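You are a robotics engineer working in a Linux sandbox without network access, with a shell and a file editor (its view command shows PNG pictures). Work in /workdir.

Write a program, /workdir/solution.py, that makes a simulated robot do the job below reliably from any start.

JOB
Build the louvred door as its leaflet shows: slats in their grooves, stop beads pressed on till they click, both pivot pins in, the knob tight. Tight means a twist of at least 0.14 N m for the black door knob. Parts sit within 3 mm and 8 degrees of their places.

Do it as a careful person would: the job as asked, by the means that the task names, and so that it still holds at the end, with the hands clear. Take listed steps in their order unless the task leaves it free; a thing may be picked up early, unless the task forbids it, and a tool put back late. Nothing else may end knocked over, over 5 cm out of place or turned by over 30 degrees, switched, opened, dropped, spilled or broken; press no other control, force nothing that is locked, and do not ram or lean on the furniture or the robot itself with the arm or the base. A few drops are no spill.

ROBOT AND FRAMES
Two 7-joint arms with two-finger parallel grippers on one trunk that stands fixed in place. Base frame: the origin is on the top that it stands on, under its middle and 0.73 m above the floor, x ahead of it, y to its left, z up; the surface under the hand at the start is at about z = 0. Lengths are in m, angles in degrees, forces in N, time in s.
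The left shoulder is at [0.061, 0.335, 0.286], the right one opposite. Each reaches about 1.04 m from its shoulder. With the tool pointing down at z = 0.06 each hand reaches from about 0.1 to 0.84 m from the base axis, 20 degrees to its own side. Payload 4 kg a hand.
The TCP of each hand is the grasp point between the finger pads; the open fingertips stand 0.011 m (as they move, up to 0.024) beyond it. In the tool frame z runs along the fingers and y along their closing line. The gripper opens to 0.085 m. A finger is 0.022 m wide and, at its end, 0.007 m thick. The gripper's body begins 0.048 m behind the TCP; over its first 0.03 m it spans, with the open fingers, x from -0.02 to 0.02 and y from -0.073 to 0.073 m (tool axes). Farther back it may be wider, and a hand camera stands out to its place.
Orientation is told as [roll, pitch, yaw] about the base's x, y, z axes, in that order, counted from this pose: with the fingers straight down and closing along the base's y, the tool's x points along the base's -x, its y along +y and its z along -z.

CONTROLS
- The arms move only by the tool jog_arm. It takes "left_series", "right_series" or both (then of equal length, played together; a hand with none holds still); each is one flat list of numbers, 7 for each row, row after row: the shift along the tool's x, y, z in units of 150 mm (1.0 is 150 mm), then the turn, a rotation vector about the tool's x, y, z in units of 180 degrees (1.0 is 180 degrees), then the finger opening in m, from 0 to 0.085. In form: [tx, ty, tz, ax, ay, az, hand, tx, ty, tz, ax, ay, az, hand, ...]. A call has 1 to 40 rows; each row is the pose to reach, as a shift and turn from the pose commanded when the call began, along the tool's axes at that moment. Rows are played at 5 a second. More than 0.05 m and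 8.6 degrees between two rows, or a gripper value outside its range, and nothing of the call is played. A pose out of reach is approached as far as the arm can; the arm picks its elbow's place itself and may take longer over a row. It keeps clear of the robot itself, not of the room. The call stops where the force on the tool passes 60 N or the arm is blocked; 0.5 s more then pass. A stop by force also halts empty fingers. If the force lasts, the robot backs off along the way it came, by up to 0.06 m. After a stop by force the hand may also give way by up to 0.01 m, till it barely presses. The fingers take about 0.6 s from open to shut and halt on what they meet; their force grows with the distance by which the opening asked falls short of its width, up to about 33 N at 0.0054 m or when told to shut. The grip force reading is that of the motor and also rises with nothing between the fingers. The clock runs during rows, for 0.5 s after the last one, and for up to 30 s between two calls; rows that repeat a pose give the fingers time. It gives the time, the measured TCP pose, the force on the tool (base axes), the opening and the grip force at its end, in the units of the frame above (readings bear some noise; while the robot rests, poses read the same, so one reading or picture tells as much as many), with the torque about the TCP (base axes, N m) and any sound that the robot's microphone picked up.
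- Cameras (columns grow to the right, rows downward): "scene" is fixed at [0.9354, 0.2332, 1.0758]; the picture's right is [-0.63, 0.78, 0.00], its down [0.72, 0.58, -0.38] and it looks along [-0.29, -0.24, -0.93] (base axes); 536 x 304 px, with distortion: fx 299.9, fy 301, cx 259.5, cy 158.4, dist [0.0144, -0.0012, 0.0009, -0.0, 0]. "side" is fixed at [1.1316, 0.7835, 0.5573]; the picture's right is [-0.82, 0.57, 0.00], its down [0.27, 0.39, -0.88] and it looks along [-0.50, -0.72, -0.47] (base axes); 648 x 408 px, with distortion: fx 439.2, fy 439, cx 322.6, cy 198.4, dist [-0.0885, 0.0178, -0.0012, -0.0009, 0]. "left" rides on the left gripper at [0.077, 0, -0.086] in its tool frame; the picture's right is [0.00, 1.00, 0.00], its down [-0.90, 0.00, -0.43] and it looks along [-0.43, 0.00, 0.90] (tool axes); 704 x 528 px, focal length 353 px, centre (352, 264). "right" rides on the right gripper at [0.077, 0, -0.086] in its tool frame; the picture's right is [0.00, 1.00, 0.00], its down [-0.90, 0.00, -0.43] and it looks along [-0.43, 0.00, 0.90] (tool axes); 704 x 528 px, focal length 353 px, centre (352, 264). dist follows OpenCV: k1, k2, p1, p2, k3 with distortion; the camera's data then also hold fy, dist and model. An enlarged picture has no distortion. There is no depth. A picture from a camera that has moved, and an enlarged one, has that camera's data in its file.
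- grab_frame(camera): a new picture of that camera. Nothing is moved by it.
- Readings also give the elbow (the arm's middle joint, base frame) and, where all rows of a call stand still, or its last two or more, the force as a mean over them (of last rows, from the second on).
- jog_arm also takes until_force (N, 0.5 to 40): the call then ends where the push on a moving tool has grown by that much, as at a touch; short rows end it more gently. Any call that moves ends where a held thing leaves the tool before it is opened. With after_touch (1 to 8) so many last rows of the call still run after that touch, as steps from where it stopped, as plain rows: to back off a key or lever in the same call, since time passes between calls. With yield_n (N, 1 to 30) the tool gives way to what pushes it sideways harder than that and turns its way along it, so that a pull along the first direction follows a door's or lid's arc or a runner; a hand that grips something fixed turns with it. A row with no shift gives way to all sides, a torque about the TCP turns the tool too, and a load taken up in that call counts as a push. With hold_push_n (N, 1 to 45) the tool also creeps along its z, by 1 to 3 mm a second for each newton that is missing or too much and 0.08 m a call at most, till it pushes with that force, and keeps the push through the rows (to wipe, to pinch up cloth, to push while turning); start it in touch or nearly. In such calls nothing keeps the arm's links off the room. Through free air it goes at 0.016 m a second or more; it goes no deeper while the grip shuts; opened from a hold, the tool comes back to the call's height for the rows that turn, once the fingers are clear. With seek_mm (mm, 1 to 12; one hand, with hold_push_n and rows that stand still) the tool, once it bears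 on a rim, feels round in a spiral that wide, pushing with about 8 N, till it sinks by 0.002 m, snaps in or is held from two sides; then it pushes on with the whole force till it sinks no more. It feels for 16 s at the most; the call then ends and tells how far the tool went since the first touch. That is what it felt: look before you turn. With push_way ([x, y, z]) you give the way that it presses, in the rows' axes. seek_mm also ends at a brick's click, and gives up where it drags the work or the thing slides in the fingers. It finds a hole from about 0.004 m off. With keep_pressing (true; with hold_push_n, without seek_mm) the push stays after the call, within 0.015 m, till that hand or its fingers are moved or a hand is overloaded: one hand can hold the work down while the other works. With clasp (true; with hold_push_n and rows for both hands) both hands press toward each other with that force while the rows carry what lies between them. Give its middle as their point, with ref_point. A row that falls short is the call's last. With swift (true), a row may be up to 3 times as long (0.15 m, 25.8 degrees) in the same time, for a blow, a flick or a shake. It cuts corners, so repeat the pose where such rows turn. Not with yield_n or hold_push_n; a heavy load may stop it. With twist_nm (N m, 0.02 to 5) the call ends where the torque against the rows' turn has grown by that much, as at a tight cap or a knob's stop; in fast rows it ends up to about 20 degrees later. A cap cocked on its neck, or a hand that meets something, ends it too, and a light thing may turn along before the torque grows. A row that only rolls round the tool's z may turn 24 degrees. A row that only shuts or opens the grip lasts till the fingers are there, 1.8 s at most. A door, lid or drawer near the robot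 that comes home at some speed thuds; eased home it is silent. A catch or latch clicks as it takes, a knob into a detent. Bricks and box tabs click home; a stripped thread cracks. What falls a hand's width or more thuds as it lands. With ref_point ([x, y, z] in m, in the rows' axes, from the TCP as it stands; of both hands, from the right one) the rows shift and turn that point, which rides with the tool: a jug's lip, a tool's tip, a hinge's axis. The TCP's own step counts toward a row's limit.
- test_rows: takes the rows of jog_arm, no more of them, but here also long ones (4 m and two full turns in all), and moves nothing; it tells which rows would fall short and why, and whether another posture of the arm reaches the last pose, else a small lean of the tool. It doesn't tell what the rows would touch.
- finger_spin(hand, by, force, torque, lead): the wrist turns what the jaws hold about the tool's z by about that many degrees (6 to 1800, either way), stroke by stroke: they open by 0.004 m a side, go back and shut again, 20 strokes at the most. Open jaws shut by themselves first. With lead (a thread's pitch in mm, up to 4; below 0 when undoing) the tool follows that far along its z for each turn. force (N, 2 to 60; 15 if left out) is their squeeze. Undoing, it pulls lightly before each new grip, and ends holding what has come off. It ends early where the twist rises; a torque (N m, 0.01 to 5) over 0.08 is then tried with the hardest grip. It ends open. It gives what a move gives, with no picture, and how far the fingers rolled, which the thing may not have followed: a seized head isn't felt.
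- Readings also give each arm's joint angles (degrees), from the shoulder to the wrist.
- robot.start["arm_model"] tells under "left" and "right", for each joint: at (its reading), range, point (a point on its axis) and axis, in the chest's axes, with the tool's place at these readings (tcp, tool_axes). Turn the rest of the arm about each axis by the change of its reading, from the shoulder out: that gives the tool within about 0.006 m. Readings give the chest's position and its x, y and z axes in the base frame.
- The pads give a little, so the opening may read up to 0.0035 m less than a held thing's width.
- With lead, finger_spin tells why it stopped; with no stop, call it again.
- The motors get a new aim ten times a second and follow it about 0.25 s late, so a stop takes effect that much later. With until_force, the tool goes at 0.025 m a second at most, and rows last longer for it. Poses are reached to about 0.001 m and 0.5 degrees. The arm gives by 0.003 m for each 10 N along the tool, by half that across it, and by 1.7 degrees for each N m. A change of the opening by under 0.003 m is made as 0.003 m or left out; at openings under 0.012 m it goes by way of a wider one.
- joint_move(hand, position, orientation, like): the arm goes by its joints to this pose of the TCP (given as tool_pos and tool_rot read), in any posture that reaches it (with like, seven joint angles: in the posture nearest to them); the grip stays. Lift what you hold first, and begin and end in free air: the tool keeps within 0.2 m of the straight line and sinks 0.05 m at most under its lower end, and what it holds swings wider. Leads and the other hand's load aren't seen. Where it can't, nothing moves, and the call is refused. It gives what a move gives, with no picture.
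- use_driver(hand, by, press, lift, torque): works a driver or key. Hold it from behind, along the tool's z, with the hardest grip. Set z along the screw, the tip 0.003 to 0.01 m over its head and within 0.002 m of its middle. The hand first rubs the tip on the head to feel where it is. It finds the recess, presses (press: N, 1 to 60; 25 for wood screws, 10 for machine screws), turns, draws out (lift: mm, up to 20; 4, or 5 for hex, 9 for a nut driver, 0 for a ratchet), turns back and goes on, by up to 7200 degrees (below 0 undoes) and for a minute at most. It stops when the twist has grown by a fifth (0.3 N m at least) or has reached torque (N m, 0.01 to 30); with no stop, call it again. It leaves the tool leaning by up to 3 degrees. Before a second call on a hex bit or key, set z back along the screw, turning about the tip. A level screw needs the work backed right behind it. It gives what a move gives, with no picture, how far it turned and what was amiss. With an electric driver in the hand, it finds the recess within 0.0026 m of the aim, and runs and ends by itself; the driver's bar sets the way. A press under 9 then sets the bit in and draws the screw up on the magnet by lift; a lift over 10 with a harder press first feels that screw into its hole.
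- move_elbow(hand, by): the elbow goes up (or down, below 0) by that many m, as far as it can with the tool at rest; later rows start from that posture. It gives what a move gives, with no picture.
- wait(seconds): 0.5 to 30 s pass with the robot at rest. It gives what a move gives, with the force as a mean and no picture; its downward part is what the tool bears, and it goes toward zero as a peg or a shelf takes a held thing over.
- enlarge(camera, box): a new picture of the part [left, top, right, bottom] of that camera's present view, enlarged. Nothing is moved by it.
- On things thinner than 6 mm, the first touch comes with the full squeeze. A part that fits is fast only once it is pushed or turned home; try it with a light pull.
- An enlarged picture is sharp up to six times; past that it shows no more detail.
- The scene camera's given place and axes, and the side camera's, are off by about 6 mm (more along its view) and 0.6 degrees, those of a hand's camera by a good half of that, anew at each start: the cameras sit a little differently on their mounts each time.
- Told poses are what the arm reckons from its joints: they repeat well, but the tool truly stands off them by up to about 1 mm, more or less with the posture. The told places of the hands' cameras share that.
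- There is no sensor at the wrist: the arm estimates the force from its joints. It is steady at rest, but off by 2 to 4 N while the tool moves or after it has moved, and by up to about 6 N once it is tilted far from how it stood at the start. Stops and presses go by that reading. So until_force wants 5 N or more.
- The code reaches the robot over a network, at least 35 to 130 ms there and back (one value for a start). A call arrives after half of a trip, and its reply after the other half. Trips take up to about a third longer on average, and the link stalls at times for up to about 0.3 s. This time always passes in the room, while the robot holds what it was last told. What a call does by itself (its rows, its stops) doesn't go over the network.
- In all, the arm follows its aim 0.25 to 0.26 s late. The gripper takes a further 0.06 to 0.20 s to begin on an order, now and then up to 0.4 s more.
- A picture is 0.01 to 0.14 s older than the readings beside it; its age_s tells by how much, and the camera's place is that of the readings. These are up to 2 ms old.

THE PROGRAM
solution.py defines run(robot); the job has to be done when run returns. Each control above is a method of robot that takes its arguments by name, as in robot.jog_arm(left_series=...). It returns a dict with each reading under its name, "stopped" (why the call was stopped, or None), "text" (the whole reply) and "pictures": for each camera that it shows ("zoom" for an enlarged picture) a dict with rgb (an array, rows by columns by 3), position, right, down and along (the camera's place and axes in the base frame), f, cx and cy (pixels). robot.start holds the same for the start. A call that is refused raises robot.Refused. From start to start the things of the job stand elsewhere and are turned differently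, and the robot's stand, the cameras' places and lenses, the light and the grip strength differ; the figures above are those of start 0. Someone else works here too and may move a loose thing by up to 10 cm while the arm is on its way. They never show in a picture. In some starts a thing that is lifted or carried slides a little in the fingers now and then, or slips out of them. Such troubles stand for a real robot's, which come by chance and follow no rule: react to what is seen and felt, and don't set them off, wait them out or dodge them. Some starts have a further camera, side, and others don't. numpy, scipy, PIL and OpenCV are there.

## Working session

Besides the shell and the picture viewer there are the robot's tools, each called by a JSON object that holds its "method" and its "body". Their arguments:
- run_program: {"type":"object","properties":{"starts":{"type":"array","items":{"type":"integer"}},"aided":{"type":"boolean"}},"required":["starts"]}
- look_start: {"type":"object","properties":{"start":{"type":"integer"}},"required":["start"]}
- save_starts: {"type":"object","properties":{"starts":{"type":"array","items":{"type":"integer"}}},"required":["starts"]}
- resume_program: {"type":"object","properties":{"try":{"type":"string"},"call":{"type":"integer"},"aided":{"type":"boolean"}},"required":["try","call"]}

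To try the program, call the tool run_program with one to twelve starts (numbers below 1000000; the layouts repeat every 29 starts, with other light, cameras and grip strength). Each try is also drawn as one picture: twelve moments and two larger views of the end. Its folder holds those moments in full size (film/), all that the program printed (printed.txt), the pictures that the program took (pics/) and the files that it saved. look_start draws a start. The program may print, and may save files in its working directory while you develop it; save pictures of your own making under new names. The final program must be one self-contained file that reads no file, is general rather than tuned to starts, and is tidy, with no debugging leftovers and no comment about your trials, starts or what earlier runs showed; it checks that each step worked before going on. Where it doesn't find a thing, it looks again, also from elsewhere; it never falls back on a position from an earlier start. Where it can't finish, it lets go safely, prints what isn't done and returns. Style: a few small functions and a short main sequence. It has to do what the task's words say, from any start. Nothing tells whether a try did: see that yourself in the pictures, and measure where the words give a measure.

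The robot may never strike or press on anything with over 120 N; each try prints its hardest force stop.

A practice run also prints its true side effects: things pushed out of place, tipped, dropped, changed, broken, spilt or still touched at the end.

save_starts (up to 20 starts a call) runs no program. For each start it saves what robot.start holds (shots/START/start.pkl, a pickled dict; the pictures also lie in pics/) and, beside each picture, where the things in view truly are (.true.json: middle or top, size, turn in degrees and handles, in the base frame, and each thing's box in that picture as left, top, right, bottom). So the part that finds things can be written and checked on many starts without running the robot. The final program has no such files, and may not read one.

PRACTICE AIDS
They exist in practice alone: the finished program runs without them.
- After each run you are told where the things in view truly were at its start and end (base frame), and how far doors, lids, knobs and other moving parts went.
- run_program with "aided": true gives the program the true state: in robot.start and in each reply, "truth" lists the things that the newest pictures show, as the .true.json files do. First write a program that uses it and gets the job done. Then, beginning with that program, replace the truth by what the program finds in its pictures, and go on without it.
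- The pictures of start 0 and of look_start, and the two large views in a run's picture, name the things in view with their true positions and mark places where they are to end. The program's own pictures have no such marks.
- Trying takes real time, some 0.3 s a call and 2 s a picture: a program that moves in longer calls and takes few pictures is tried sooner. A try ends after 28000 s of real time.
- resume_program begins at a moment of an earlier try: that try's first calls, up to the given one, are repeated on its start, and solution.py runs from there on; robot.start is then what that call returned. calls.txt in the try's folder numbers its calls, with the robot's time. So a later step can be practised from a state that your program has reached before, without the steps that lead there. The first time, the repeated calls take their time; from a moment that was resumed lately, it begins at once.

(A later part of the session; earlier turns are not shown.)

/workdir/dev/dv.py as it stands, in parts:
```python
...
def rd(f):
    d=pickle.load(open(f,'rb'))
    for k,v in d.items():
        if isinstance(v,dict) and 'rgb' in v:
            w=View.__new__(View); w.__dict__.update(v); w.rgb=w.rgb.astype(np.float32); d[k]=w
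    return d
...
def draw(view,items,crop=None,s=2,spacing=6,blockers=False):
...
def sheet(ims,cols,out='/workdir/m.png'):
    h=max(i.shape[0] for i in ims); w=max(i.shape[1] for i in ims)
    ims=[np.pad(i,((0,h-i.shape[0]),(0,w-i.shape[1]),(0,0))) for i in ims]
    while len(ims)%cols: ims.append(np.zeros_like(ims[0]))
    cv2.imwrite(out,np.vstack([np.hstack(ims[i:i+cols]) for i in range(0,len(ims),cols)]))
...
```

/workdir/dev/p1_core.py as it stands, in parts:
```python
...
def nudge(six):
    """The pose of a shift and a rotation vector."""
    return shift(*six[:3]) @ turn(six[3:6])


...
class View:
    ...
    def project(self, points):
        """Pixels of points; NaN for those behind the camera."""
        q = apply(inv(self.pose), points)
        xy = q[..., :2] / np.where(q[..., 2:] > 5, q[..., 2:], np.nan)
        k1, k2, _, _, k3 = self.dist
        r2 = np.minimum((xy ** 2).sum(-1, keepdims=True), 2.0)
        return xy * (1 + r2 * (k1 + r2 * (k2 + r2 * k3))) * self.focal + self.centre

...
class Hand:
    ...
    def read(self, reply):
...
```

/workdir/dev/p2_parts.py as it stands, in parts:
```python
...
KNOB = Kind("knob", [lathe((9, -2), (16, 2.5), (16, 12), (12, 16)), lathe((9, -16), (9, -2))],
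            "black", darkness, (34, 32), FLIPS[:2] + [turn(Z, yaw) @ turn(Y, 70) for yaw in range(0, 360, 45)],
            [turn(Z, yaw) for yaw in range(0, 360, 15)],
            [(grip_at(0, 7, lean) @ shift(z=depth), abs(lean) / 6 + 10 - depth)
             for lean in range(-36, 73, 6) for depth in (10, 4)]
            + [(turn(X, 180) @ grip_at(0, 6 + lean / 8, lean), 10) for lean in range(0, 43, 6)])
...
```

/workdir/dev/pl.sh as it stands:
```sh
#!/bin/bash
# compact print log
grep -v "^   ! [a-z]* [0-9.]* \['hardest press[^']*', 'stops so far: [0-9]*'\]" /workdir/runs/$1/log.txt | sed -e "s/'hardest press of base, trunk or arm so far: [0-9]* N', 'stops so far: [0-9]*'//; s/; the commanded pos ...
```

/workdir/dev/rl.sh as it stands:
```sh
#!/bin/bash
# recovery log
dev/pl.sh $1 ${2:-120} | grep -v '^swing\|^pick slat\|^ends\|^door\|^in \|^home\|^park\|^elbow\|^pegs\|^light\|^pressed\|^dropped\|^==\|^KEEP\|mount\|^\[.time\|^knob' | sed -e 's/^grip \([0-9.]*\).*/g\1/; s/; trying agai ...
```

{"method": "run_program", "body": {"starts": [60,61,63,69,80,81,82,84,86,101,102,105]}}

```text
start 60: the program ran to its end; ended at 1027 s after 552 calls; force stops 0; side effects: none; picture: runs/027_start60/film.png
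truly, at the start (base frame, m): white louvre slat middle [0.555, -0.246, 0.028], turned 180.0 degrees; white louvre slat middle [0.555, -0.276, 0.028], turned 180.0 degrees; white louvre slat middle [0.555, -0.306, 0.028], turned 180.0 degrees; white louvre slat middle [0.555, -0.336, 0.028], turned 180.0 degrees; white louvre slat middle [0.555, -0.366, 0.028], turned 180.0 degrees; white louvre slat middle [0.555, -0.396, 0.028], turned 180.0 degrees; white louvre slat middle [0.555, 0.266, 0.028], turned 180.0 degrees; white louvre slat middle [0.555, 0.296, 0.028], turned 180.0 degrees; white louvre slat middle [0.555, 0.326, 0.028], turned 180.0 degrees; white louvre slat middle [0.555, 0.356, 0.028], turned 180.0 degrees; white louvre slat middle [0.555, 0.386, 0.028], turned 180.0 degrees; white louvre slat middle [0.555, 0.416, 0.028], turned 180.0 degrees; pivot pin middle [0.691, -0.324, 0.029], turned 0.0 degrees; pivot pin middle [0.691, 0.344, 0.029], turned 180.0 degrees; green stop bead middle [0.765, -0.31, 0.025], turned 90.0 degrees; green stop bead middle [0.765, -0.115, 0.025], turned 90.0 degrees
truly, at the end (base frame, m): white louvre slat middle [0.586, -0.147, 0.043], turned 90.0 degrees; white louvre slat middle [0.585, -0.123, 0.043], turned 90.0 degrees; white louvre slat middle [0.585, -0.099, 0.043], turned 90.0 degrees; white louvre slat middle [0.585, -0.075, 0.043], turned 90.0 degrees; white louvre slat middle [0.585, -0.051, 0.043], turned 90.0 degrees; white louvre slat middle [0.585, -0.027, 0.043], turned 90.0 degrees; white louvre slat middle [0.586, 0.045, 0.043], turned 90.0 degrees; white louvre slat middle [0.584, 0.069, 0.043], turned 90.0 degrees; white louvre slat middle [0.585, 0.093, 0.043], turned 90.0 degrees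; white louvre slat middle [0.584, 0.117, 0.043], turned 90.0 degrees; white louvre slat middle [0.585, 0.141, 0.043], turned 90.0 degrees; white louvre slat middle [0.585, 0.165, 0.043], turned 90.0 degrees; pivot pin middle [0.676, -0.198, 0.043], turned -12.0 degrees; pivot pin middle [0.675, 0.217, 0.043], turned -166.0 degrees; green stop bead middle [0.668, -0.086, 0.066], turned 90.0 degrees; green stop bead middle [0.502, -0.087, 0.066], turned 90.0 degrees
The door is built.

start 61: the program ran to its end; ended at 833 s after 405 calls; force stops 0; side effects: none; picture: runs/027_start61/film.png
truly, at the start (base frame, m): white louvre slat middle [0.555, -0.296, 0.028], turned 180.0 degrees; white louvre slat middle [0.555, -0.326, 0.028], turned 180.0 degrees; white louvre slat middle [0.555, -0.356, 0.028], turned 180.0 degrees; white louvre slat middle [0.555, -0.386, 0.028], turned 180.0 degrees; white louvre slat middle [0.555, -0.416, 0.028], turned 180.0 degrees; white louvre slat middle [0.555, -0.446, 0.028], turned 180.0 degrees; white louvre slat middle [0.555, 0.216, 0.028], turned 180.0 degrees; white louvre slat middle [0.555, 0.246, 0.028], turned 180.0 degrees; white louvre slat middle [0.555, 0.276, 0.028], turned 180.0 degrees; white louvre slat middle [0.555, 0.306, 0.028], turned 180.0 degrees; white louvre slat middle [0.555, 0.336, 0.028], turned 180.0 degrees; white louvre slat middle [0.555, 0.366, 0.028], turned 180.0 degrees; pivot pin middle [0.691, -0.374, 0.029], turned 0.0 degrees; pivot pin middle [0.691, 0.294, 0.029], turned 180.0 degrees; green stop bead middle [0.765, -0.36, 0.025], turned 90.0 degrees; green stop bead middle [0.765, -0.165, 0.025], turned 90.0 degrees
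truly, at the end (base frame, m): white louvre slat middle [0.585, -0.195, 0.043], turned 90.0 degrees; white louvre slat middle [0.584, -0.171, 0.043], turned 90.0 degrees; white louvre slat middle [0.585, -0.147, 0.043], turned 90.0 degrees; white louvre slat middle [0.585, -0.123, 0.043], turned 90.0 degrees; white louvre slat middle [0.585, -0.099, 0.043], turned 90.0 degrees; white louvre slat middle [0.585, -0.075, 0.043], turned 90.0 degrees; white louvre slat middle [0.585, -0.003, 0.043], turned 90.0 degrees; white louvre slat middle [0.585, 0.021, 0.043], turned 90.0 degrees; white louvre slat middle [0.585, 0.045, 0.043], turned 90.0 degrees; white louvre slat middle [0.585, 0.069, 0.043], turned 90.0 degrees; white louvre slat middle [0.584, 0.093, 0.043], turned 90.0 degrees; white louvre slat middle [0.585, 0.117, 0.043], turned 90.0 degrees; pivot pin middle [0.675, -0.247, 0.043], turned -12.0 degrees; pivot pin middle [0.675, 0.169, 0.043], turned -169.0 degrees; green stop bead middle [0.667, -0.135, 0.066], turned 90.0 degrees; green stop bead middle [0.501, -0.135, 0.066], turned 90.0 degrees
The door is built.

start 63: the program ran to its end; ended at 466 s after 306 calls; force stops 0; side effects: none; picture: runs/027_start63/film.png
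truly, at the start (base frame, m): white louvre slat middle [0.555, -0.296, 0.028], turned 180.0 degrees; white louvre slat middle [0.555, -0.326, 0.028], turned 180.0 degrees; white louvre slat middle [0.555, -0.356, 0.028], turned 180.0 degrees; white louvre slat middle [0.555, -0.386, 0.028], turned 180.0 degrees; white louvre slat middle [0.555, -0.416, 0.028], turned 180.0 degrees; white louvre slat middle [0.555, -0.446, 0.028], turned 180.0 degrees; white louvre slat middle [0.555, 0.216, 0.028], turned 180.0 degrees; white louvre slat middle [0.555, 0.246, 0.028], turned 180.0 degrees; white louvre slat middle [0.555, 0.276, 0.028], turned 180.0 degrees; white louvre slat middle [0.555, 0.306, 0.028], turned 180.0 degrees; white louvre slat middle [0.555, 0.336, 0.028], turned 180.0 degrees; white louvre slat middle [0.555, 0.366, 0.028], turned 180.0 degrees; pivot pin middle [0.691, -0.374, 0.029], turned 0.0 degrees; pivot pin middle [0.691, 0.294, 0.029], turned 180.0 degrees; green stop bead middle [0.765, -0.36, 0.025], turned 90.0 degrees; green stop bead middle [0.765, -0.165, 0.025], turned 90.0 degrees
truly, at the end (base frame, m): white louvre slat middle [0.584, -0.197, 0.043], turned 90.0 degrees; white louvre slat middle [0.585, -0.173, 0.043], turned 90.0 degrees; white louvre slat middle [0.584, -0.149, 0.043], turned 90.0 degrees; white louvre slat middle [0.584, -0.125, 0.043], turned 90.0 degrees; white louvre slat middle [0.583, -0.101, 0.043], turned 90.0 degrees; white louvre slat middle [0.549, -0.488, 0.003], turned 96.0 degrees; white louvre slat middle [0.583, -0.005, 0.043], turned 90.0 degrees; white louvre slat middle [0.584, 0.019, 0.043], turned 90.0 degrees; white louvre slat middle [0.584, 0.043, 0.043], turned 90.0 degrees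; white louvre slat middle [0.584, 0.067, 0.043], turned 90.0 degrees; white louvre slat middle [0.584, 0.091, 0.043], turned 90.0 degrees; white louvre slat middle [0.584, 0.115, 0.043], turned 90.0 degrees; pivot pin middle [0.691, -0.374, 0.029], turned 0.0 degrees; pivot pin middle [0.691, 0.294, 0.029], turned 180.0 degrees; green stop bead middle [0.765, -0.36, 0.025], turned 90.0 degrees; green stop bead middle [0.765, -0.165, 0.025], turned 90.0 degrees
Not finished: a slat is lost or cannot be gripped. Not fitted: {'knob': 1, 'stop bead': 4, 'pivot pin': 2, 'slat': 1}

start 69: the program ran to its end; ended at 854 s after 449 calls; force stops 0; side effects: none; picture: runs/027_start69/film.png
truly, at the start (base frame, m): white louvre slat middle [0.555, -0.146, 0.028], turned 180.0 degrees; white louvre slat middle [0.555, -0.176, 0.028], turned 180.0 degrees; white louvre slat middle [0.555, -0.206, 0.028], turned 180.0 degrees; white louvre slat middle [0.555, -0.236, 0.028], turned 180.0 degrees; white louvre slat middle [0.555, -0.266, 0.028], turned 180.0 degrees; white louvre slat middle [0.555, -0.296, 0.028], turned 180.0 degrees; white louvre slat middle [0.555, 0.366, 0.028], turned 180.0 degrees; white louvre slat middle [0.555, 0.396, 0.028], turned 180.0 degrees; white louvre slat middle [0.555, 0.426, 0.028], turned 180.0 degrees; white louvre slat middle [0.555, 0.456, 0.028], turned 180.0 degrees; white louvre slat middle [0.555, 0.486, 0.028], turned 180.0 degrees; white louvre slat middle [0.555, 0.516, 0.028], turned 180.0 degrees; pivot pin middle [0.691, -0.224, 0.029], turned 0.0 degrees; pivot pin middle [0.691, 0.444, 0.029], turned 180.0 degrees; green stop bead middle [0.765, -0.21, 0.025], turned 90.0 degrees; green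 stop bead middle [0.765, -0.015, 0.025], turned 90.0 degrees
truly, at the end (base frame, m): white louvre slat middle [0.584, -0.046, 0.043], turned 90.0 degrees; white louvre slat middle [0.584, -0.022, 0.043], turned 90.0 degrees; white louvre slat middle [0.584, 0.002, 0.043], turned 90.0 degrees; white louvre slat middle [0.584, 0.026, 0.043], turned 90.0 degrees; white louvre slat middle [0.584, 0.05, 0.043], turned 90.0 degrees; white louvre slat middle [0.583, 0.074, 0.043], turned 90.0 degrees; white louvre slat middle [0.584, 0.146, 0.043], turned 90.0 degrees; white louvre slat middle [0.584, 0.17, 0.043], turned 90.0 degrees; white louvre slat middle [0.584, 0.194, 0.043], turned 90.0 degrees; white louvre slat middle [0.585, 0.218, 0.043], turned 90.0 degrees; white louvre slat middle [0.584, 0.242, 0.043], turned 90.0 degrees; white louvre slat middle [0.585, 0.266, 0.043], turned 90.0 degrees; pivot pin middle [0.675, -0.098, 0.043], turned -12.0 degrees; pivot pin middle [0.674, 0.319, 0.043], turned -166.0 degrees; green stop bead middle [0.667, 0.014, 0.066], turned 90.0 degrees; green stop bead middle [0.501, 0.014, 0.066], turned 90.0 degrees
The door is built.

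start 80: the program ran to its end; ended at 1006 s after 530 calls; force stops 0; side effects: none; picture: runs/027_start80/film.png
truly, at the start (base frame, m): white louvre slat middle [0.555, -0.246, 0.028], turned 180.0 degrees; white louvre slat middle [0.555, -0.276, 0.028], turned 180.0 degrees; white louvre slat middle [0.555, -0.306, 0.028], turned 180.0 degrees; white louvre slat middle [0.555, -0.336, 0.028], turned 180.0 degrees; white louvre slat middle [0.555, -0.366, 0.028], turned 180.0 degrees; white louvre slat middle [0.555, -0.396, 0.028], turned 180.0 degrees; white louvre slat middle [0.555, 0.266, 0.028], turned 180.0 degrees; white louvre slat middle [0.555, 0.296, 0.028], turned 180.0 degrees; white louvre slat middle [0.555, 0.326, 0.028], turned 180.0 degrees; white louvre slat middle [0.555, 0.356, 0.028], turned 180.0 degrees; white louvre slat middle [0.555, 0.386, 0.028], turned 180.0 degrees; white louvre slat middle [0.555, 0.416, 0.028], turned 180.0 degrees; pivot pin middle [0.691, -0.324, 0.029], turned 0.0 degrees; pivot pin middle [0.691, 0.344, 0.029], turned 180.0 degrees; green stop bead middle [0.765, -0.31, 0.025], turned 90.0 degrees; green stop bead middle [0.765, -0.115, 0.025], turned 90.0 degrees
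truly, at the end (base frame, m): white louvre slat middle [0.585, -0.146, 0.043], turned 90.0 degrees; white louvre slat middle [0.585, -0.122, 0.043], turned 90.0 degrees; white louvre slat middle [0.585, -0.098, 0.043], turned 90.0 degrees; white louvre slat middle [0.586, -0.074, 0.043], turned 90.0 degrees; white louvre slat middle [0.585, -0.05, 0.043], turned 90.0 degrees; white louvre slat middle [0.585, -0.026, 0.043], turned 90.0 degrees; white louvre slat middle [0.585, 0.046, 0.043], turned 90.0 degrees; white louvre slat middle [0.585, 0.07, 0.043], turned 90.0 degrees; white louvre slat middle [0.585, 0.094, 0.043], turned 90.0 degrees; white louvre slat middle [0.585, 0.118, 0.043], turned 90.0 degrees; white louvre slat middle [0.586, 0.142, 0.043], turned 90.0 degrees; white louvre slat middle [0.586, 0.166, 0.043], turned 90.0 degrees; pivot pin middle [0.676, -0.197, 0.043], turned -13.0 degrees; pivot pin middle [0.676, 0.219, 0.043], turned -167.0 degrees; green stop bead middle [0.668, -0.085, 0.066], turned 90.0 degrees; green stop bead middle [0.502, -0.085, 0.066], turned 90.0 degrees
The door is built.

start 81: the program ran to its end; ended at 830 s after 512 calls; force stops 0; side effects: none; picture: runs/027_start81/film.png
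truly, at the start (base frame, m): white louvre slat middle [0.555, -0.146, 0.028], turned 180.0 degrees; white louvre slat middle [0.555, -0.176, 0.028], turned 180.0 degrees; white louvre slat middle [0.555, -0.206, 0.028], turned 180.0 degrees; white louvre slat middle [0.555, -0.236, 0.028], turned 180.0 degrees; white louvre slat middle [0.555, -0.266, 0.028], turned 180.0 degrees; white louvre slat middle [0.555, -0.296, 0.028], turned 180.0 degrees; white louvre slat middle [0.555, 0.366, 0.028], turned 180.0 degrees; white louvre slat middle [0.555, 0.396, 0.028], turned 180.0 degrees; white louvre slat middle [0.555, 0.426, 0.028], turned 180.0 degrees; white louvre slat middle [0.555, 0.456, 0.028], turned 180.0 degrees; white louvre slat middle [0.555, 0.486, 0.028], turned 180.0 degrees; white louvre slat middle [0.555, 0.516, 0.028], turned 180.0 degrees; pivot pin middle [0.691, -0.224, 0.029], turned 0.0 degrees; pivot pin middle [0.691, 0.444, 0.029], turned 180.0 degrees; green stop bead middle [0.765, -0.21, 0.025], turned 90.0 degrees; green stop bead middle [0.765, -0.015, 0.025], turned 90.0 degrees
truly, at the end (base frame, m): white louvre slat middle [0.586, -0.045, 0.043], turned 90.0 degrees; white louvre slat middle [0.585, -0.021, 0.043], turned 90.0 degrees; white louvre slat middle [0.585, 0.003, 0.043], turned 90.0 degrees; white louvre slat middle [0.586, 0.027, 0.043], turned 90.0 degrees; white louvre slat middle [0.585, 0.051, 0.043], turned 90.0 degrees; white louvre slat middle [0.585, 0.075, 0.043], turned 90.0 degrees; white louvre slat middle [0.585, 0.147, 0.043], turned 90.0 degrees; white louvre slat middle [0.585, 0.171, 0.043], turned 90.0 degrees; white louvre slat middle [0.584, 0.195, 0.043], turned 90.0 degrees; white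 louvre slat middle [0.584, 0.219, 0.043], turned 90.0 degrees; white louvre slat middle [0.584, 0.243, 0.043], turned 90.0 degrees; white louvre slat middle [0.584, 0.267, 0.043], turned 90.0 degrees; pivot pin middle [0.677, -0.096, 0.043], turned -11.0 degrees; pivot pin middle [0.675, 0.319, 0.043], turned -169.0 degrees; green stop bead middle [0.669, 0.015, 0.066], turned 90.0 degrees; green stop bead middle [0.503, 0.015, 0.066], turned 90.0 degrees
Not finished: the knob cannot be gripped. Not fitted: {'knob': 1}

start 82: the program ran to its end; ended at 833 s after 422 calls; force stops 0; side effects: none; picture: runs/027_start82/film.png
truly, at the start (base frame, m): white louvre slat middle [0.505, -0.246, 0.028], turned 180.0 degrees; white louvre slat middle [0.505, -0.276, 0.028], turned 180.0 degrees; white louvre slat middle [0.505, -0.306, 0.028], turned 180.0 degrees; white louvre slat middle [0.505, -0.336, 0.028], turned 180.0 degrees; white louvre slat middle [0.505, -0.366, 0.028], turned 180.0 degrees; white louvre slat middle [0.505, -0.396, 0.028], turned 180.0 degrees; white louvre slat middle [0.505, 0.266, 0.028], turned 180.0 degrees; white louvre slat middle [0.505, 0.296, 0.028], turned 180.0 degrees; white louvre slat middle [0.505, 0.326, 0.028], turned 180.0 degrees; white louvre slat middle [0.505, 0.356, 0.028], turned 180.0 degrees; white louvre slat middle [0.505, 0.386, 0.028], turned 180.0 degrees; white louvre slat middle [0.505, 0.416, 0.028], turned 180.0 degrees; pivot pin middle [0.641, -0.324, 0.029], turned 0.0 degrees; pivot pin middle [0.641, 0.344, 0.029], turned 180.0 degrees; green stop bead middle [0.715, -0.31, 0.025], turned 90.0 degrees; green stop bead middle [0.715, -0.115, 0.025], turned 90.0 degrees
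truly, at the end (base frame, m): white louvre slat middle [0.536, -0.145, 0.043], turned 90.0 degrees; white louvre slat middle [0.536, -0.122, 0.043], turned 90.0 degrees; white louvre slat middle [0.536, -0.098, 0.043], turned 90.0 degrees; white louvre slat middle [0.536, -0.073, 0.043], turned 90.0 degrees; white louvre slat middle [0.536, -0.049, 0.043], turned 90.0 degrees; white louvre slat middle [0.535, -0.026, 0.043], turned 90.0 degrees; white louvre slat middle [0.537, 0.047, 0.043], turned 90.0 degrees; white louvre slat middle [0.537, 0.071, 0.043], turned 90.0 degrees; white louvre slat middle [0.537, 0.094, 0.043], turned 90.0 degrees; white louvre slat middle [0.536, 0.119, 0.043], turned 90.0 degrees; white louvre slat middle [0.536, 0.143, 0.043], turned 90.0 degrees; white louvre slat middle [0.535, 0.167, 0.043], turned 90.0 degrees; pivot pin middle [0.626, -0.197, 0.043], turned -12.0 degrees; pivot pin middle [0.627, 0.219, 0.043], turned -169.0 degrees; green stop bead middle [0.619, -0.085, 0.066], turned 90.0 degrees; green stop bead middle [0.453, -0.085, 0.066], turned 90.0 degrees
The door is built.

start 84: the program ran to its end; ended at 812 s after 408 calls; force stops 0; side effects: none; picture: runs/027_start84/film.png
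truly, at the start (base frame, m): white louvre slat middle [0.555, -0.246, 0.028], turned -180.0 degrees; white louvre slat middle [0.555, -0.276, 0.028], turned -180.0 degrees; white louvre slat middle [0.555, -0.306, 0.028], turned -180.0 degrees; white louvre slat middle [0.555, -0.336, 0.028], turned -180.0 degrees; white louvre slat middle [0.555, -0.366, 0.028], turned -180.0 degrees; white louvre slat middle [0.555, -0.396, 0.028], turned -180.0 degrees; white louvre slat middle [0.555, 0.266, 0.028], turned -180.0 degrees; white louvre slat middle [0.555, 0.296, 0.028], turned -180.0 degrees; white louvre slat middle [0.555, 0.326, 0.028], turned -180.0 degrees; white louvre slat middle [0.555, 0.356, 0.028], turned -180.0 degrees; white louvre slat middle [0.555, 0.386, 0.028], turned -180.0 degrees; white louvre slat middle [0.555, 0.416, 0.028], turned -180.0 degrees; pivot pin middle [0.691, -0.324, 0.029], turned 0.0 degrees; pivot pin middle [0.691, 0.344, 0.029], turned 180.0 degrees; green stop bead middle [0.765, -0.31, 0.025], turned 90.0 degrees; green stop bead middle [0.765, -0.115, 0.025], turned 90.0 degrees
truly, at the end (base frame, m): white louvre slat middle [0.586, -0.147, 0.043], turned 90.0 degrees; white louvre slat middle [0.586, -0.123, 0.043], turned 90.0 degrees; white louvre slat middle [0.586, -0.099, 0.043], turned 90.0 degrees; white louvre slat middle [0.586, -0.075, 0.043], turned 90.0 degrees; white louvre slat middle [0.587, -0.051, 0.043], turned 90.0 degrees; white louvre slat middle [0.586, -0.027, 0.043], turned 90.0 degrees; white louvre slat middle [0.587, 0.045, 0.043], turned 90.0 degrees; white louvre slat middle [0.586, 0.069, 0.043], turned 90.0 degrees; white louvre slat middle [0.586, 0.093, 0.043], turned 90.0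 degrees; white louvre slat middle [0.586, 0.117, 0.043], turned 90.0 degrees; white louvre slat middle [0.586, 0.141, 0.043], turned 90.0 degrees; white louvre slat middle [0.585, 0.165, 0.043], turned 90.0 degrees; pivot pin middle [0.677, -0.2, 0.043], turned -11.0 degrees; pivot pin middle [0.677, 0.218, 0.043], turned -168.0 degrees; green stop bead middle [0.669, -0.087, 0.066], turned 90.0 degrees; green stop bead middle [0.503, -0.087, 0.066], turned 90.0 degrees
The door is built.

start 86: the program ran to its end; ended at 807 s after 497 calls; force stops 0; side effects: none; picture: runs/027_start86/film.png
truly, at the start (base frame, m): white louvre slat middle [0.505, -0.246, 0.028], turned 180.0 degrees; white louvre slat middle [0.505, -0.276, 0.028], turned 180.0 degrees; white louvre slat middle [0.505, -0.306, 0.028], turned 180.0 degrees; white louvre slat middle [0.505, -0.336, 0.028], turned 180.0 degrees; white louvre slat middle [0.505, -0.366, 0.028], turned 180.0 degrees; white louvre slat middle [0.505, -0.396, 0.028], turned 180.0 degrees; white louvre slat middle [0.505, 0.266, 0.028], turned 180.0 degrees; white louvre slat middle [0.505, 0.296, 0.028], turned 180.0 degrees; white louvre slat middle [0.505, 0.326, 0.028], turned 180.0 degrees; white louvre slat middle [0.505, 0.356, 0.028], turned 180.0 degrees; white louvre slat middle [0.505, 0.386, 0.028], turned 180.0 degrees; white louvre slat middle [0.505, 0.416, 0.028], turned 180.0 degrees; pivot pin middle [0.641, -0.324, 0.029], turned 0.0 degrees; pivot pin middle [0.641, 0.344, 0.029], turned 180.0 degrees; green stop bead middle [0.715, -0.31, 0.025], turned 90.0 degrees; green stop bead middle [0.715, -0.115, 0.025], turned 90.0 degrees
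truly, at the end (base frame, m): white louvre slat middle [0.536, -0.146, 0.043], turned 90.0 degrees; white louvre slat middle [0.535, -0.122, 0.043], turned 90.0 degrees; white louvre slat middle [0.535, -0.098, 0.043], turned 90.0 degrees; white louvre slat middle [0.536, -0.074, 0.043], turned 90.0 degrees; white louvre slat middle [0.535, -0.05, 0.043], turned 90.0 degrees; white louvre slat middle [0.536, -0.026, 0.043], turned 90.0 degrees; white louvre slat middle [0.535, 0.046, 0.043], turned 90.0 degrees; white louvre slat middle [0.535, 0.07, 0.043], turned 90.0 degrees; white louvre slat middle [0.535, 0.094, 0.043], turned 90.0 degrees; white louvre slat middle [0.535, 0.118, 0.043], turned 90.0 degrees; white louvre slat middle [0.535, 0.142, 0.043], turned 90.0 degrees; white louvre slat middle [0.534, 0.166, 0.043], turned 90.0 degrees; pivot pin middle [0.627, -0.196, 0.043], turned -11.0 degrees; pivot pin middle [0.625, 0.219, 0.043], turned -169.0 degrees; green stop bead middle [0.619, -0.085, 0.066], turned 90.0 degrees; green stop bead middle [0.453, -0.086, 0.066], turned 90.0 degrees
Not finished: the knob cannot be gripped. Not fitted: {'knob': 1}

start 101: the program ran to its end; ended at 838 s after 419 calls; force stops 0; side effects: none; picture: runs/027_start101/film.png
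truly, at the start (base frame, m): white louvre slat middle [0.505, -0.196, 0.028], turned 180.0 degrees; white louvre slat middle [0.505, -0.226, 0.028], turned 180.0 degrees; white louvre slat middle [0.505, -0.256, 0.028], turned 180.0 degrees; white louvre slat middle [0.505, -0.286, 0.028], turned 180.0 degrees; white louvre slat middle [0.505, -0.316, 0.028], turned 180.0 degrees; white louvre slat middle [0.505, -0.346, 0.028], turned 180.0 degrees; white louvre slat middle [0.505, 0.316, 0.028], turned 180.0 degrees; white louvre slat middle [0.505, 0.346, 0.028], turned 180.0 degrees; white louvre slat middle [0.505, 0.376, 0.028], turned 180.0 degrees; white louvre slat middle [0.505, 0.406, 0.028], turned 180.0 degrees; white louvre slat middle [0.505, 0.436, 0.028], turned 180.0 degrees; white louvre slat middle [0.505, 0.466, 0.028], turned 180.0 degrees; pivot pin middle [0.641, -0.274, 0.029], turned 0.0 degrees; pivot pin middle [0.641, 0.394, 0.029], turned 180.0 degrees; green stop bead middle [0.715, -0.26, 0.025], turned 90.0 degrees; green stop bead middle [0.715, -0.065, 0.025], turned 90.0 degrees
truly, at the end (base frame, m): white louvre slat middle [0.536, -0.095, 0.043], turned 90.0 degrees; white louvre slat middle [0.536, -0.071, 0.043], turned 90.0 degrees; white louvre slat middle [0.535, -0.047, 0.043], turned 90.0 degrees; white louvre slat middle [0.536, -0.023, 0.043], turned 90.0 degrees; white louvre slat middle [0.536, 0.001, 0.043], turned 90.0 degrees; white louvre slat middle [0.536, 0.025, 0.043], turned 90.0 degrees; white louvre slat middle [0.535, 0.097, 0.043], turned 90.0 degrees; white louvre slat middle [0.536, 0.121, 0.043], turned 90.0 degrees; white louvre slat middle [0.534, 0.145, 0.043], turned 90.0 degrees; white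 louvre slat middle [0.534, 0.169, 0.043], turned 90.0 degrees; white louvre slat middle [0.534, 0.193, 0.043], turned 90.0 degrees; white louvre slat middle [0.534, 0.217, 0.043], turned 90.0 degrees; pivot pin middle [0.626, -0.146, 0.043], turned -13.0 degrees; pivot pin middle [0.625, 0.271, 0.043], turned -166.0 degrees; green stop bead middle [0.619, -0.034, 0.066], turned 90.0 degrees; green stop bead middle [0.453, -0.035, 0.066], turned 90.0 degrees
The door is built.

start 102: the program ran to its end; ended at 881 s after 431 calls; force stops 0; side effects: none; picture: runs/027_start102/film.png
truly, at the start (base frame, m): white louvre slat middle [0.505, -0.196, 0.028], turned 180.0 degrees; white louvre slat middle [0.505, -0.226, 0.028], turned 180.0 degrees; white louvre slat middle [0.505, -0.256, 0.028], turned 180.0 degrees; white louvre slat middle [0.505, -0.286, 0.028], turned 180.0 degrees; white louvre slat middle [0.505, -0.316, 0.028], turned 180.0 degrees; white louvre slat middle [0.505, -0.346, 0.028], turned 180.0 degrees; white louvre slat middle [0.505, 0.316, 0.028], turned 180.0 degrees; white louvre slat middle [0.505, 0.346, 0.028], turned 180.0 degrees; white louvre slat middle [0.505, 0.376, 0.028], turned 180.0 degrees; white louvre slat middle [0.505, 0.406, 0.028], turned 180.0 degrees; white louvre slat middle [0.505, 0.436, 0.028], turned 180.0 degrees; white louvre slat middle [0.505, 0.466, 0.028], turned 180.0 degrees; pivot pin middle [0.641, -0.274, 0.029], turned 0.0 degrees; pivot pin middle [0.641, 0.394, 0.029], turned 180.0 degrees; green stop bead middle [0.715, -0.26, 0.025], turned 90.0 degrees; green stop bead middle [0.715, -0.065, 0.025], turned 90.0 degrees
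truly, at the end (base frame, m): white louvre slat middle [0.536, -0.097, 0.043], turned 90.0 degrees; white louvre slat middle [0.534, -0.073, 0.043], turned 90.0 degrees; white louvre slat middle [0.535, -0.049, 0.043], turned 90.0 degrees; white louvre slat middle [0.535, -0.025, 0.043], turned 90.0 degrees; white louvre slat middle [0.535, -0.001, 0.043], turned 90.0 degrees; white louvre slat middle [0.534, 0.023, 0.043], turned 90.0 degrees; white louvre slat middle [0.535, 0.095, 0.043], turned 90.0 degrees; white louvre slat middle [0.535, 0.119, 0.043], turned 90.0 degrees; white louvre slat middle [0.534, 0.143, 0.043], turned 90.0 degrees; white louvre slat middle [0.535, 0.167, 0.043], turned 90.0 degrees; white louvre slat middle [0.534, 0.191, 0.043], turned 90.0 degrees; white louvre slat middle [0.535, 0.215, 0.043], turned 90.0 degrees; pivot pin middle [0.625, -0.148, 0.043], turned -13.0 degrees; pivot pin middle [0.624, 0.267, 0.043], turned -166.0 degrees; green stop bead middle [0.618, -0.037, 0.066], turned 90.0 degrees; green stop bead middle [0.452, -0.037, 0.066], turned 90.0 degrees
The door is built.

start 105: the program ran to its end; ended at 824 s after 406 calls; force stops 0; side effects: none; picture: runs/027_start105/film.png
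truly, at the start (base frame, m): white louvre slat middle [0.555, -0.246, 0.028], turned 180.0 degrees; white louvre slat middle [0.555, -0.276, 0.028], turned 180.0 degrees; white louvre slat middle [0.555, -0.306, 0.028], turned 180.0 degrees; white louvre slat middle [0.555, -0.336, 0.028], turned 180.0 degrees; white louvre slat middle [0.555, -0.366, 0.028], turned 180.0 degrees; white louvre slat middle [0.555, -0.396, 0.028], turned 180.0 degrees; white louvre slat middle [0.555, 0.266, 0.028], turned 180.0 degrees; white louvre slat middle [0.555, 0.296, 0.028], turned 180.0 degrees; white louvre slat middle [0.555, 0.326, 0.028], turned 180.0 degrees; white louvre slat middle [0.555, 0.356, 0.028], turned 180.0 degrees; white louvre slat middle [0.555, 0.386, 0.028], turned 180.0 degrees; white louvre slat middle [0.555, 0.416, 0.028], turned 180.0 degrees; pivot pin middle [0.691, -0.324, 0.029], turned 0.0 degrees; pivot pin middle [0.691, 0.344, 0.029], turned 180.0 degrees; green stop bead middle [0.765, -0.31, 0.025], turned 90.0 degrees; green stop bead middle [0.765, -0.115, 0.025], turned 90.0 degrees
truly, at the end (base frame, m): white louvre slat middle [0.586, -0.145, 0.043], turned 90.0 degrees; white louvre slat middle [0.586, -0.121, 0.043], turned 90.0 degrees; white louvre slat middle [0.586, -0.097, 0.043], turned 90.0 degrees; white louvre slat middle [0.585, -0.073, 0.043], turned 90.0 degrees; white louvre slat middle [0.585, -0.049, 0.043], turned 90.0 degrees; white louvre slat middle [0.585, -0.025, 0.043], turned 90.0 degrees; white louvre slat middle [0.585, 0.047, 0.043], turned 90.0 degrees; white louvre slat middle [0.585, 0.071, 0.043], turned 90.0 degrees; white louvre slat middle [0.585, 0.095, 0.043], turned 90.0 degrees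; white louvre slat middle [0.585, 0.119, 0.043], turned 90.0 degrees; white louvre slat middle [0.585, 0.143, 0.043], turned 90.0 degrees; white louvre slat middle [0.585, 0.167, 0.043], turned 90.0 degrees; pivot pin middle [0.677, -0.196, 0.043], turned -11.0 degrees; pivot pin middle [0.675, 0.219, 0.043], turned -167.0 degrees; green stop bead middle [0.669, -0.085, 0.066], turned 90.0 degrees; green stop bead middle [0.503, -0.085, 0.066], turned 90.0 degrees
The door is built.
```

```bash
cd /workdir; for s in 84 101 69 82 105 60; do echo "# $s"; grep "^pin \|^pushed\|^grey\|^in .*" runs/027_start$s/log.txt | tail -14 | grep -v '^grey' | sed 's/array//g; s/  */ /g' | cut -c1-230; done
```

```text
# 84
pin [-11.25 -0.39 -0.18 -0. 1. -0.55] 0.54
in [-8.67 0.16 -0.05 0.08 0. -0.25] [ 1.1 -2.4 0.4]
pin [-9.3 0.19 -0.06 -0. -0.75 -0.37] 0.57
pin [-11.23 -0.34 -0.46 -0. 0.95 -0.62] 0.51
pin [-9.25 0.1 -0.02 0. -0.19 0.24] 0.59
pushed [([-20.95, 0.55, -5.19]), ([-17.19, -1.02, -5.39])] [([-0.7, 14.4, 3. ]), ([ -1.1, -11.1, 3.1])] [9.6, 9.6] None
pin [-0.87 -0.19 -0.25 -0. -0.33 0.3 ] 0.6
pin [-0.3 0.15 -0.96 -0. -1.31 -0.45] 0.44
# 101
pin [-10.56 -0.51 -0.25 0. -0.65 0.18] 0.68
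pin [-10.16 0.49 0.04 0. -0.69 0.05] 0.46
pushed [([-22.24, 0.68, -4.69]), ([-21.93, -0.34, -4.49])] [([-2.6, 13.6, 2.5]), ([ -3.8, -12.9, 6.7])] [9.9, 9.6] None
pin [-0.94 -0. -0.49 -0. -0.79 -1.15] 0.68
pin [-4.79 0.97 -0.5 -0. -0.8 -0.43] 0.53
pushed [([-16.09, -0.15, -5.7 ]), ([-16.14, -0.21, -5.29])] [([-0.9, 13.4, 1.6]), ([ -2. , -12.8, 4.7])] [9.6, 9.6] None
pin [-1.42 -0.5 -0.72 -0. -0.7 0.83] 0.77
pin [-0.62 0.46 -0.75 0. -1.3 -0.28] 0.5
# 69
pin [-9.27 -0.45 -0.72 0. 0.08 0.11] 0.77
pin [-9.53 -0.73 -0.35 0. 1.3 0.93] 0.47
pushed [([-18.11, 0.11, -5.5 ]), ([-19.94, -1.6 , -5.3 ])] [([-0.7, 10. , 2.2]), ([ -0.9, -10.4, 4.6])] [9.5, 10.0] None
pin [-0.81 -0.79 -0.53 0. -0.38 1.58] 0.72
pin [-3.26 -0.27 -0.61 0. -0.59 0.26] 0.49
pushed [([-15.78, -0.12, -5.8 ]), ([-16.81, -0.58, -5.69])] [([-0.4, 9.6, 0.7]), ([ 0.2, -10.5, 3.5])] [9.5, 9.5] None
pin [-1.27 -0.71 -0.71 -0. -0.63 1.12] 0.8
pin [-1.08 -0.49 -0.36 0. -0.35 0.2 ] 0.56
# 82
pin [-10.45 -0.34 -0.36 -0. -0.82 -0.06] 0.73
in [-8.04 -0.45 0.18 -0.29 -0.1 -0.09] [-1.4 -1. -0.9]
pin [-8.5 -0.25 -0.38 0. -0.95 0.27] 0.65
pin [-10.55 -0.33 -0.19 0. -0.57 0.06] 0.71
pin [-8.63 -0.12 -0.31 0. -0.9 0.13] 0.66
pushed [([-21.83, 0.13, -4.9 ]), ([-19.71, 0.59, -4.89])] [([-1.3, 13.3, 3.5]), ([ -5.2, -11.6, 4.9])] [10.1, 10.1] None
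pin [-0.54 0.04 -0.54 -0. -1.68 -0.01] 0.7
pin [-0.68 0.51 -0.78 0. -1.04 -0.29] 0.51
# 105
pin [-9.4 0.3 -0.09 -0. -0.57 -0.24] 0.68
in [-8.29 0.24 0.9 0.29 0.1 0.01] [ 0.5 0.4 -0.5]
pin [-9.92 0.4 -0.08 0. -0.81 0. ] 0.66
pin [-9.44 0.3 0.05 -0. -0.46 -0.11] 0.65
pin [-10.02 0.34 -0.2 0. 0.47 0.18] 0.6
pushed [([-20.76, -0.26, -5.79]), ([-18.4 , -0.66, -5.59])] [([-1.7, 12.7, 1.2]), ([ 0.3, -10.8, 1.8])] [9.6, 9.6] None
pin [-0.72 -0.27 -0.65 -0. -1.14 0.43] 0.64
pin [-0.38 -0.12 -0.89 0. -1.87 -0.08] 0.55
# 60
pin [-9.96 -0.44 -0.52 0. 0.13 0.03] 0.78
in [-8.44 -0.16 0.27 0.06 0.4 0.01] [ 0.2 -1.5 -1.8]
pin [-8.86 -0.32 -0.29 0. 0.03 0.25] 0.61
pin [-10.05 -0.53 -0.48 0. 0.34 -0.2 ] 0.68
pin [-8.9 -0.21 -0.31 0. 0.13 0.41] 0.58
pushed [([-18.19, 0.41, -5.29]), ([-19.18, -0.76, -4.69])] [([-3.8, 10.2, 2.8]), ([ -2.3, -10.8, 3.1])] [9.9, 9.9] None
pin [-0.69 -0.9 -0.37 0. -1.18 1.61] 0.78
pin [-0.32 -0.03 -0.52 -0. -1.74 -0.34] 0.49
```

```bash
cd /workdir; for s in 81 86; do echo "# $s"; grep -i "knob" runs/027_start$s/log.txt | sed 's/  */ /g' | cut -c1-160; done; echo; dev/rl.sh 027_start63 | tail -40
```

```text
# 81
== clear_knob_away ['', ''] 323.8
search knob 170.0 80.0 [247.27 11.2 12.46 -2.61 70.89 -9.72] 0.79
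== fit_knob ['', ''] 574.4
search knob 247.27 11.2 [246.96 11.41 13. 2.44 73.19 -1.77] 0.83
the knob cannot be gripped; trying again
== fit_knob ['', ''] 617.8
search knob 246.96 11.41 [246.9 11.3 13.14 2.9 72.64 -1.27] 0.83
the knob cannot be gripped; trying again
== fit_knob ['', ''] 657.4
search knob 246.9 11.3 [246.88 11.39 12.43 2.76 74.71 -2.03] 0.82
the knob cannot be gripped; trying again
== fit_knob ['', ''] 699.9
search knob 246.88 11.39 [246.65 11.41 14.26 2.39 73.01 -2.38] 0.77
the knob cannot be gripped; trying again
== fit_knob ['', ''] 744.9
search knob 246.65 11.41 [246.78 11.41 13.56 2.74 71.8 -1.96] 0.81
the knob cannot be gripped; trying again
== fit_knob ['', ''] 785.8
search knob 246.78 11.41 [246.94 11.39 12.8 2.48 72.06 -1.76] 0.83
Not finished: the knob cannot be gripped. Not fitted: {'knob': 1}
# 86
== clear_knob_away ['', ''] 285.0
search knob 170.0 80.0 [238.52 -8.91 19.52 -7.32 56.57 5.22] 0.48
== fit_knob ['', ''] 532.7
search knob 238.52 8.91 [238.75 -9.63 20.01 0.48 58.54 -0.3 ] 0.48
pick knob [ 0.53 -0.32 -0.28 2.3 -1.11] 0.45
a knob is not where it was; trying again
== fit_knob ['', ''] 585.1
search knob 239.24 9.46 [240.41 -9.4 17.29 0.47 84.33 -0.21] 0.71
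the knob cannot be gripped; trying again
== fit_knob ['', ''] 629.9
search knob 240.9 9.23 [238.71 -9.7 19.17 0.15 59.31 -0.01] 0.49
pick knob [ 0.43 -0.42 -0.22 2.1 -1.06] 0.41
a knob is not where it was; trying again
== fit_knob ['', ''] 680.7
search knob 239.21 9.53 [240.94 -9.75 15.44 0.5 85.52 -0.41] 0.74
the knob cannot be gripped; trying again
== fit_knob ['', ''] 721.8
search knob 241.43 9.58 [240.63 -9.61 15.62 0.53 85.24 -0.49] 0.72
the knob cannot be gripped; trying again
== fit_knob ['', ''] 765.4
search knob 241.12 9.44 [241.02 -9.55 15.1 0.9 85.54 -0.51] 0.73
Not finished: the knob cannot be gripped. Not fitted: {'knob': 1}

g6.0 g6.0 g6.0 g6.0 g6.0 g6.0 g6.0 g6.0 g6.0 g6.0 g6.0 g6.0  ! right 268.2 ['stopped in row 4 (right hand): the held thing left the tool] [-0.6 -2.5 -1.5] [-2.5, 24.2, 3.5, 119.4
the right hand was stopped: stopped in row 4 (right hand): the held thing left the tool
slat 0 230 [ -35.23 -458.06 5.43 95.19 6.11 6.9 ] 0.98
g0.0 the fingers missed a slat
 ! right 311.9 ['stopped in row 3 (right hand): the held thing left the tool] [0.7 0.1 0.2] [-18.7, 39.4, 4.4, 87.2, -
slat 0 230 [ -35.43 -447.62 5.13 95.07 4.67 5.33] 0.96
 ! right 349.6 ["stopped in row 5 (right hand): the force on the tool changed by as much as was asked] [ 0.7 -1.9 2.1
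the fingers met something beside a slat
slat 0 230 [ -35.69 -446.29 6.35 95.6 4.61 5.83] 0.94
the fingers met something beside a slat
slat 0 230 [ -35.82 -448.1 4.56 94.86 4.68 5.08] 0.95
 ! right 426.1 ["stopped in row 4 (right hand): the force on the tool changed by as much as was asked] [ 0.1 -0.4 3.2
the fingers met something beside a slat
slat 0 230 [ -35.86 -449.03 3.38 94.69 4.66 4.71] 0.94
Not finished: a slat is lost or cannot be gripped. Not fitted: {'knob': 1, 'bead': 4, 'pin': 2, 'slat': 1}
```

```bash
cd /workdir; ls shots | tr '\n' ' '; ls shots/23 shots/23/pics runs/027_start81 | head -40; grep -h "search knob" runs/02[267]_*/log.txt /dev/null | wc -l; for r in runs/02[267]_*; do s=${r##*start}; echo -n "$s($((s%29))): "; (cat $r/log.txt 2>/dev/null || cat $r/printed.txt) | grep "search knob" | head -2 | sed 's/.*\[//; s/  */ /g' | tr '\n' '|'; echo; done
```

```text
0 1 10 11 12 13 14 15 16 17 18 19 2 20 21 22 23 24 25 26 27 28 3 4 5 6 7 8 9 runs/027_start81:
beads.pkl
calib_left.pkl
calib_right.pkl
calibrated.pkl
calls.txt
film
film.png
held_372.pkl
held_394.pkl
held_429.pkl
held_453.pkl
held_483.pkl
held_511.pkl
log.txt
out_122.pkl
out_139.pkl
out_156.pkl
out_172.pkl
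out_189.pkl
out_206.pkl
out_229.pkl
out_245.pkl
out_262.pkl
out_279.pkl
out_298.pkl
out_317.pkl
pick_109.pkl
pick_125.pkl
pick_142.pkl
pick_159.pkl
pick_175.pkl
pick_192.pkl
pick_215.pkl
pick_231.pkl
pick_248.pkl
pick_265.pkl
pick_284.pkl
pick_302.pkl
pick_365.pkl
63
36(7): 138.78 -3.56 26.5 -0.6 0.97 82.23] 0.88|138.78 -3.05 25.71 -1.45 0.42 -16.39] 0.94|
39(10): 203.02 -13.72 26.89 -2.38 -0.75 -0. ] 0.94|202.15 -13.35 26.94 -0.51 5.12 63.43] 0.92|
41(12):  54.34 157.38 64.28 68.9 67.47 -69.95] 0.09| 122.5 -217.87 69.82 32.93 61.72 -43.09] 0.02|
48(19):  133.4 -130.28 51.93 -19.47 36.79 -88.06] 0.23| 135.13 -163.72 25.95 1.83 -3.3 -89.97] 0.79|
54(25):  116.29 -126.62 49.34 -111.81 -0.73 140.01] 0.03| 107.6 -244.52 27.09 -3. 2.11 49.37] 0.85|
56(27):  117.04 135.73 50.71 -107.7 -0.13 142.44] 0.01| 82.01 -280.88 26.1 -2.57 3.62 67.23] 0.86|
58(0): 272.61 -24.04 15.39 153.04 91.64 0.55] 0.91| 272.07 -23.65 16.71 -125.83 125.83 -1.76] 0.91|
60(2): 174.94 0.06 27.51 -2.11 0.33 44.99] 0.91|174.31 0.7 28.13 4.38 4.84 43.5 ] 0.94|
61(3): 134.61 15.72 26.42 -2.65 2.16 -21.81] 0.85|134.44 15.53 26.98 -2.54 0.85 -12.09] 0.82|
63(5):  281.54 -96.97 16.06 133.43 -118.15 4.58] 0.88|
66(8): 228.88 132.6 14.72 1.17 -1.85 70.38] 0.86|-30.21 330.22 27.13 -1.57 0.36 0.01] 0.91|
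69(11): 158.95 3.56 26.8 -1.42 -0.29 -18.43] 0.88|158.61 4.34 27.03 -0.98 1.7 -25.46] 0.94|
71(13):  117.6 138.91 51.54 110.12 0.54 -142.1 ] 0.04| 229.72 -211.35 13.91 -0.86 -0.57 -0. ] 0.83|
74(16):  45.41 26.67 43.36 60.07 52.69 -80.01] 0.05| 127.84 -244.09 27.56 -1.27 2.6 68.17] 0.92|
75(17): 157.53 -9.95 26.22 -0.85 0.51 41.98] 0.9|157.85 -10.42 27.02 -0.5 0.99 0. ] 0.93|
78(20): 174.7 -0.49 25.99 -2.84 -0.12 51.31] 0.91|174.72 -0.71 27.05 -5.14 -1. -89.94] 0.91|
101(14): 218.89 0.99 27.42 -1.02 0.21 45. ] 0.92|218.87 1.73 26.45 0.67 1.53 44.99] 0.95|
102(15): 234.84 4.57 14.76 -0.76 -0.68 -89.95] 0.81|234.87 4.94 29.13 154.4 -92.22 0.13] 0.82|
105(18): 174.96 -0.54 26.34 -1.48 -0.34 41.01] 0.92|174.49 -0.06 28.06 -3.18 2.84 42.37] 0.95|
60(2): 174.93 -0.39 26.35 -2.22 0.51 46.11] 0.92|174.42 -0.52 27.06 -2.95 5.03 43.04] 0.93|
61(3): 135.3 16.29 27.23 2.09 -4.21 0.02] 0.85|134.62 16.01 26.68 -1.15 1.01 4.39] 0.82|
63(5): 
69(11): 158.5 3.53 26.48 -1.07 2.09 23.38] 0.89|158.52 5.39 26.92 7.93 -1.21 57.41] 0.92|
80(22):  275.79 -112.06 15.39 136.29 114.36 -1.48] 0.74| 275.67 -112.62 16.01 165.85 68.71 4.1 ] 0.83|
81(23): 247.27 11.2 12.46 -2.61 70.89 -9.72] 0.79|246.96 11.41 13. 2.44 73.19 -1.77] 0.83|
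82(24):  185.59 -41.96 37.05 85.07 14.05 -150.6 ] 0.04| 234.87 -241.8 16.2 -1.24 -2.83 -89.94] 0.8|
84(26): 149.93 -3.33 26.88 -1.27 -1.41 45. ] 0.93|149.59 -2.98 27.22 -1.83 1.35 -90. ] 0.94|
86(28): 238.52 -8.91 19.52 -7.32 56.57 5.22] 0.48|238.75 -9.63 20.01 0.48 58.54 -0.3 ] 0.48|
```

```bash
cd /workdir; sed -n '/== fit_knob/,$p' runs/027_start102/log.txt | grep -v '^swing\|^park\|^elbow\|^door' | sed 's/  */ /g' | cut -c1-150; cat > dev/t23.py <<'EOF'
exec(open('/workdir/dev/dv.py').read())
key=lambda f:int(f.split('_')[-1][:-4])
ims=[]
for s,six in ((81,[246.96,11.41,13,2.44,73.19,-1.77]),(86,[241.02,-9.55,15.1,0.9,85.54,-0.51]),(102,[234.87,4.94,29.13,154.4,-92.22,0.13])):
    f=sorted(glob.glob(f'/workdir/runs/027_start{s}/search_*'),key=key)
    f=[g for g in f if rd(g)['kind']=='knob'][1]
    d=rd(f); p=d['door']@nudge(six)
    for i in range(3):
        u=d[str(i)].project(p[:3,3]); ims.append(draw(d[str(i)],[(KNOB.shape,p)],crop=(max(0,u[0]-55),max(0,u[1]-45),u[0]+55,u[1]+45),s=3))
sheet(ims,3)
EOF
python dev/t23.py
```

```text
== fit_knob ['', ''] 563.3
search knob 234.84 4.57 [234.87 4.94 29.13 154.4 -92.22 0.13] 0.82
pick knob [-0.48 0.18 0.17 0.05 -0.13] 0.8
grip 0.0 [ 0.36 0.77 -0.49 0.18 0.3 0.27]
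the fingers missed a knob; trying again
== fit_knob ['', ''] 619.5
search knob 234.87 4.94 [233.18 5.8 15.21 -5.84 12.54 -89.64] 0.82
pick knob [ 1.56 -1.02 -0.09 0.01 -0.22] 0.91
grip 31.5 [ 0.03 0.25 -0.69 -0.33 -0. 0.25]
held knob [-0.27 0.07 0.34 -0.88 -3.58 -0. ] 0.83 31.5
on [ 0.39 -0.11 5.36 0.28 -0. -0.29] [-1. 4.1 5.6]
knob [-1.55 -0.37 3.94 0.04 0.64 -0. ] 0.6
['time: 739.0', 'fingers rolled: 720.0', 'strokes: 5'] [ 0.39 -0.1 -1.2 ]
['time: 798.4', 'fingers rolled: 720.0', 'strokes: 5'] [ 0.29 -0.28 -2.69]
['time: 866.2', 'fingers rolled: 684.0', 'strokes: 6', 'stopped: the twist at the wrist rose to the torque asked for'] [ 0.03 -0.72 -3.89]
knob [-1.34 -0.54 -1.69 -0.27 0.57 0. ] 0.61
The door is built.
```

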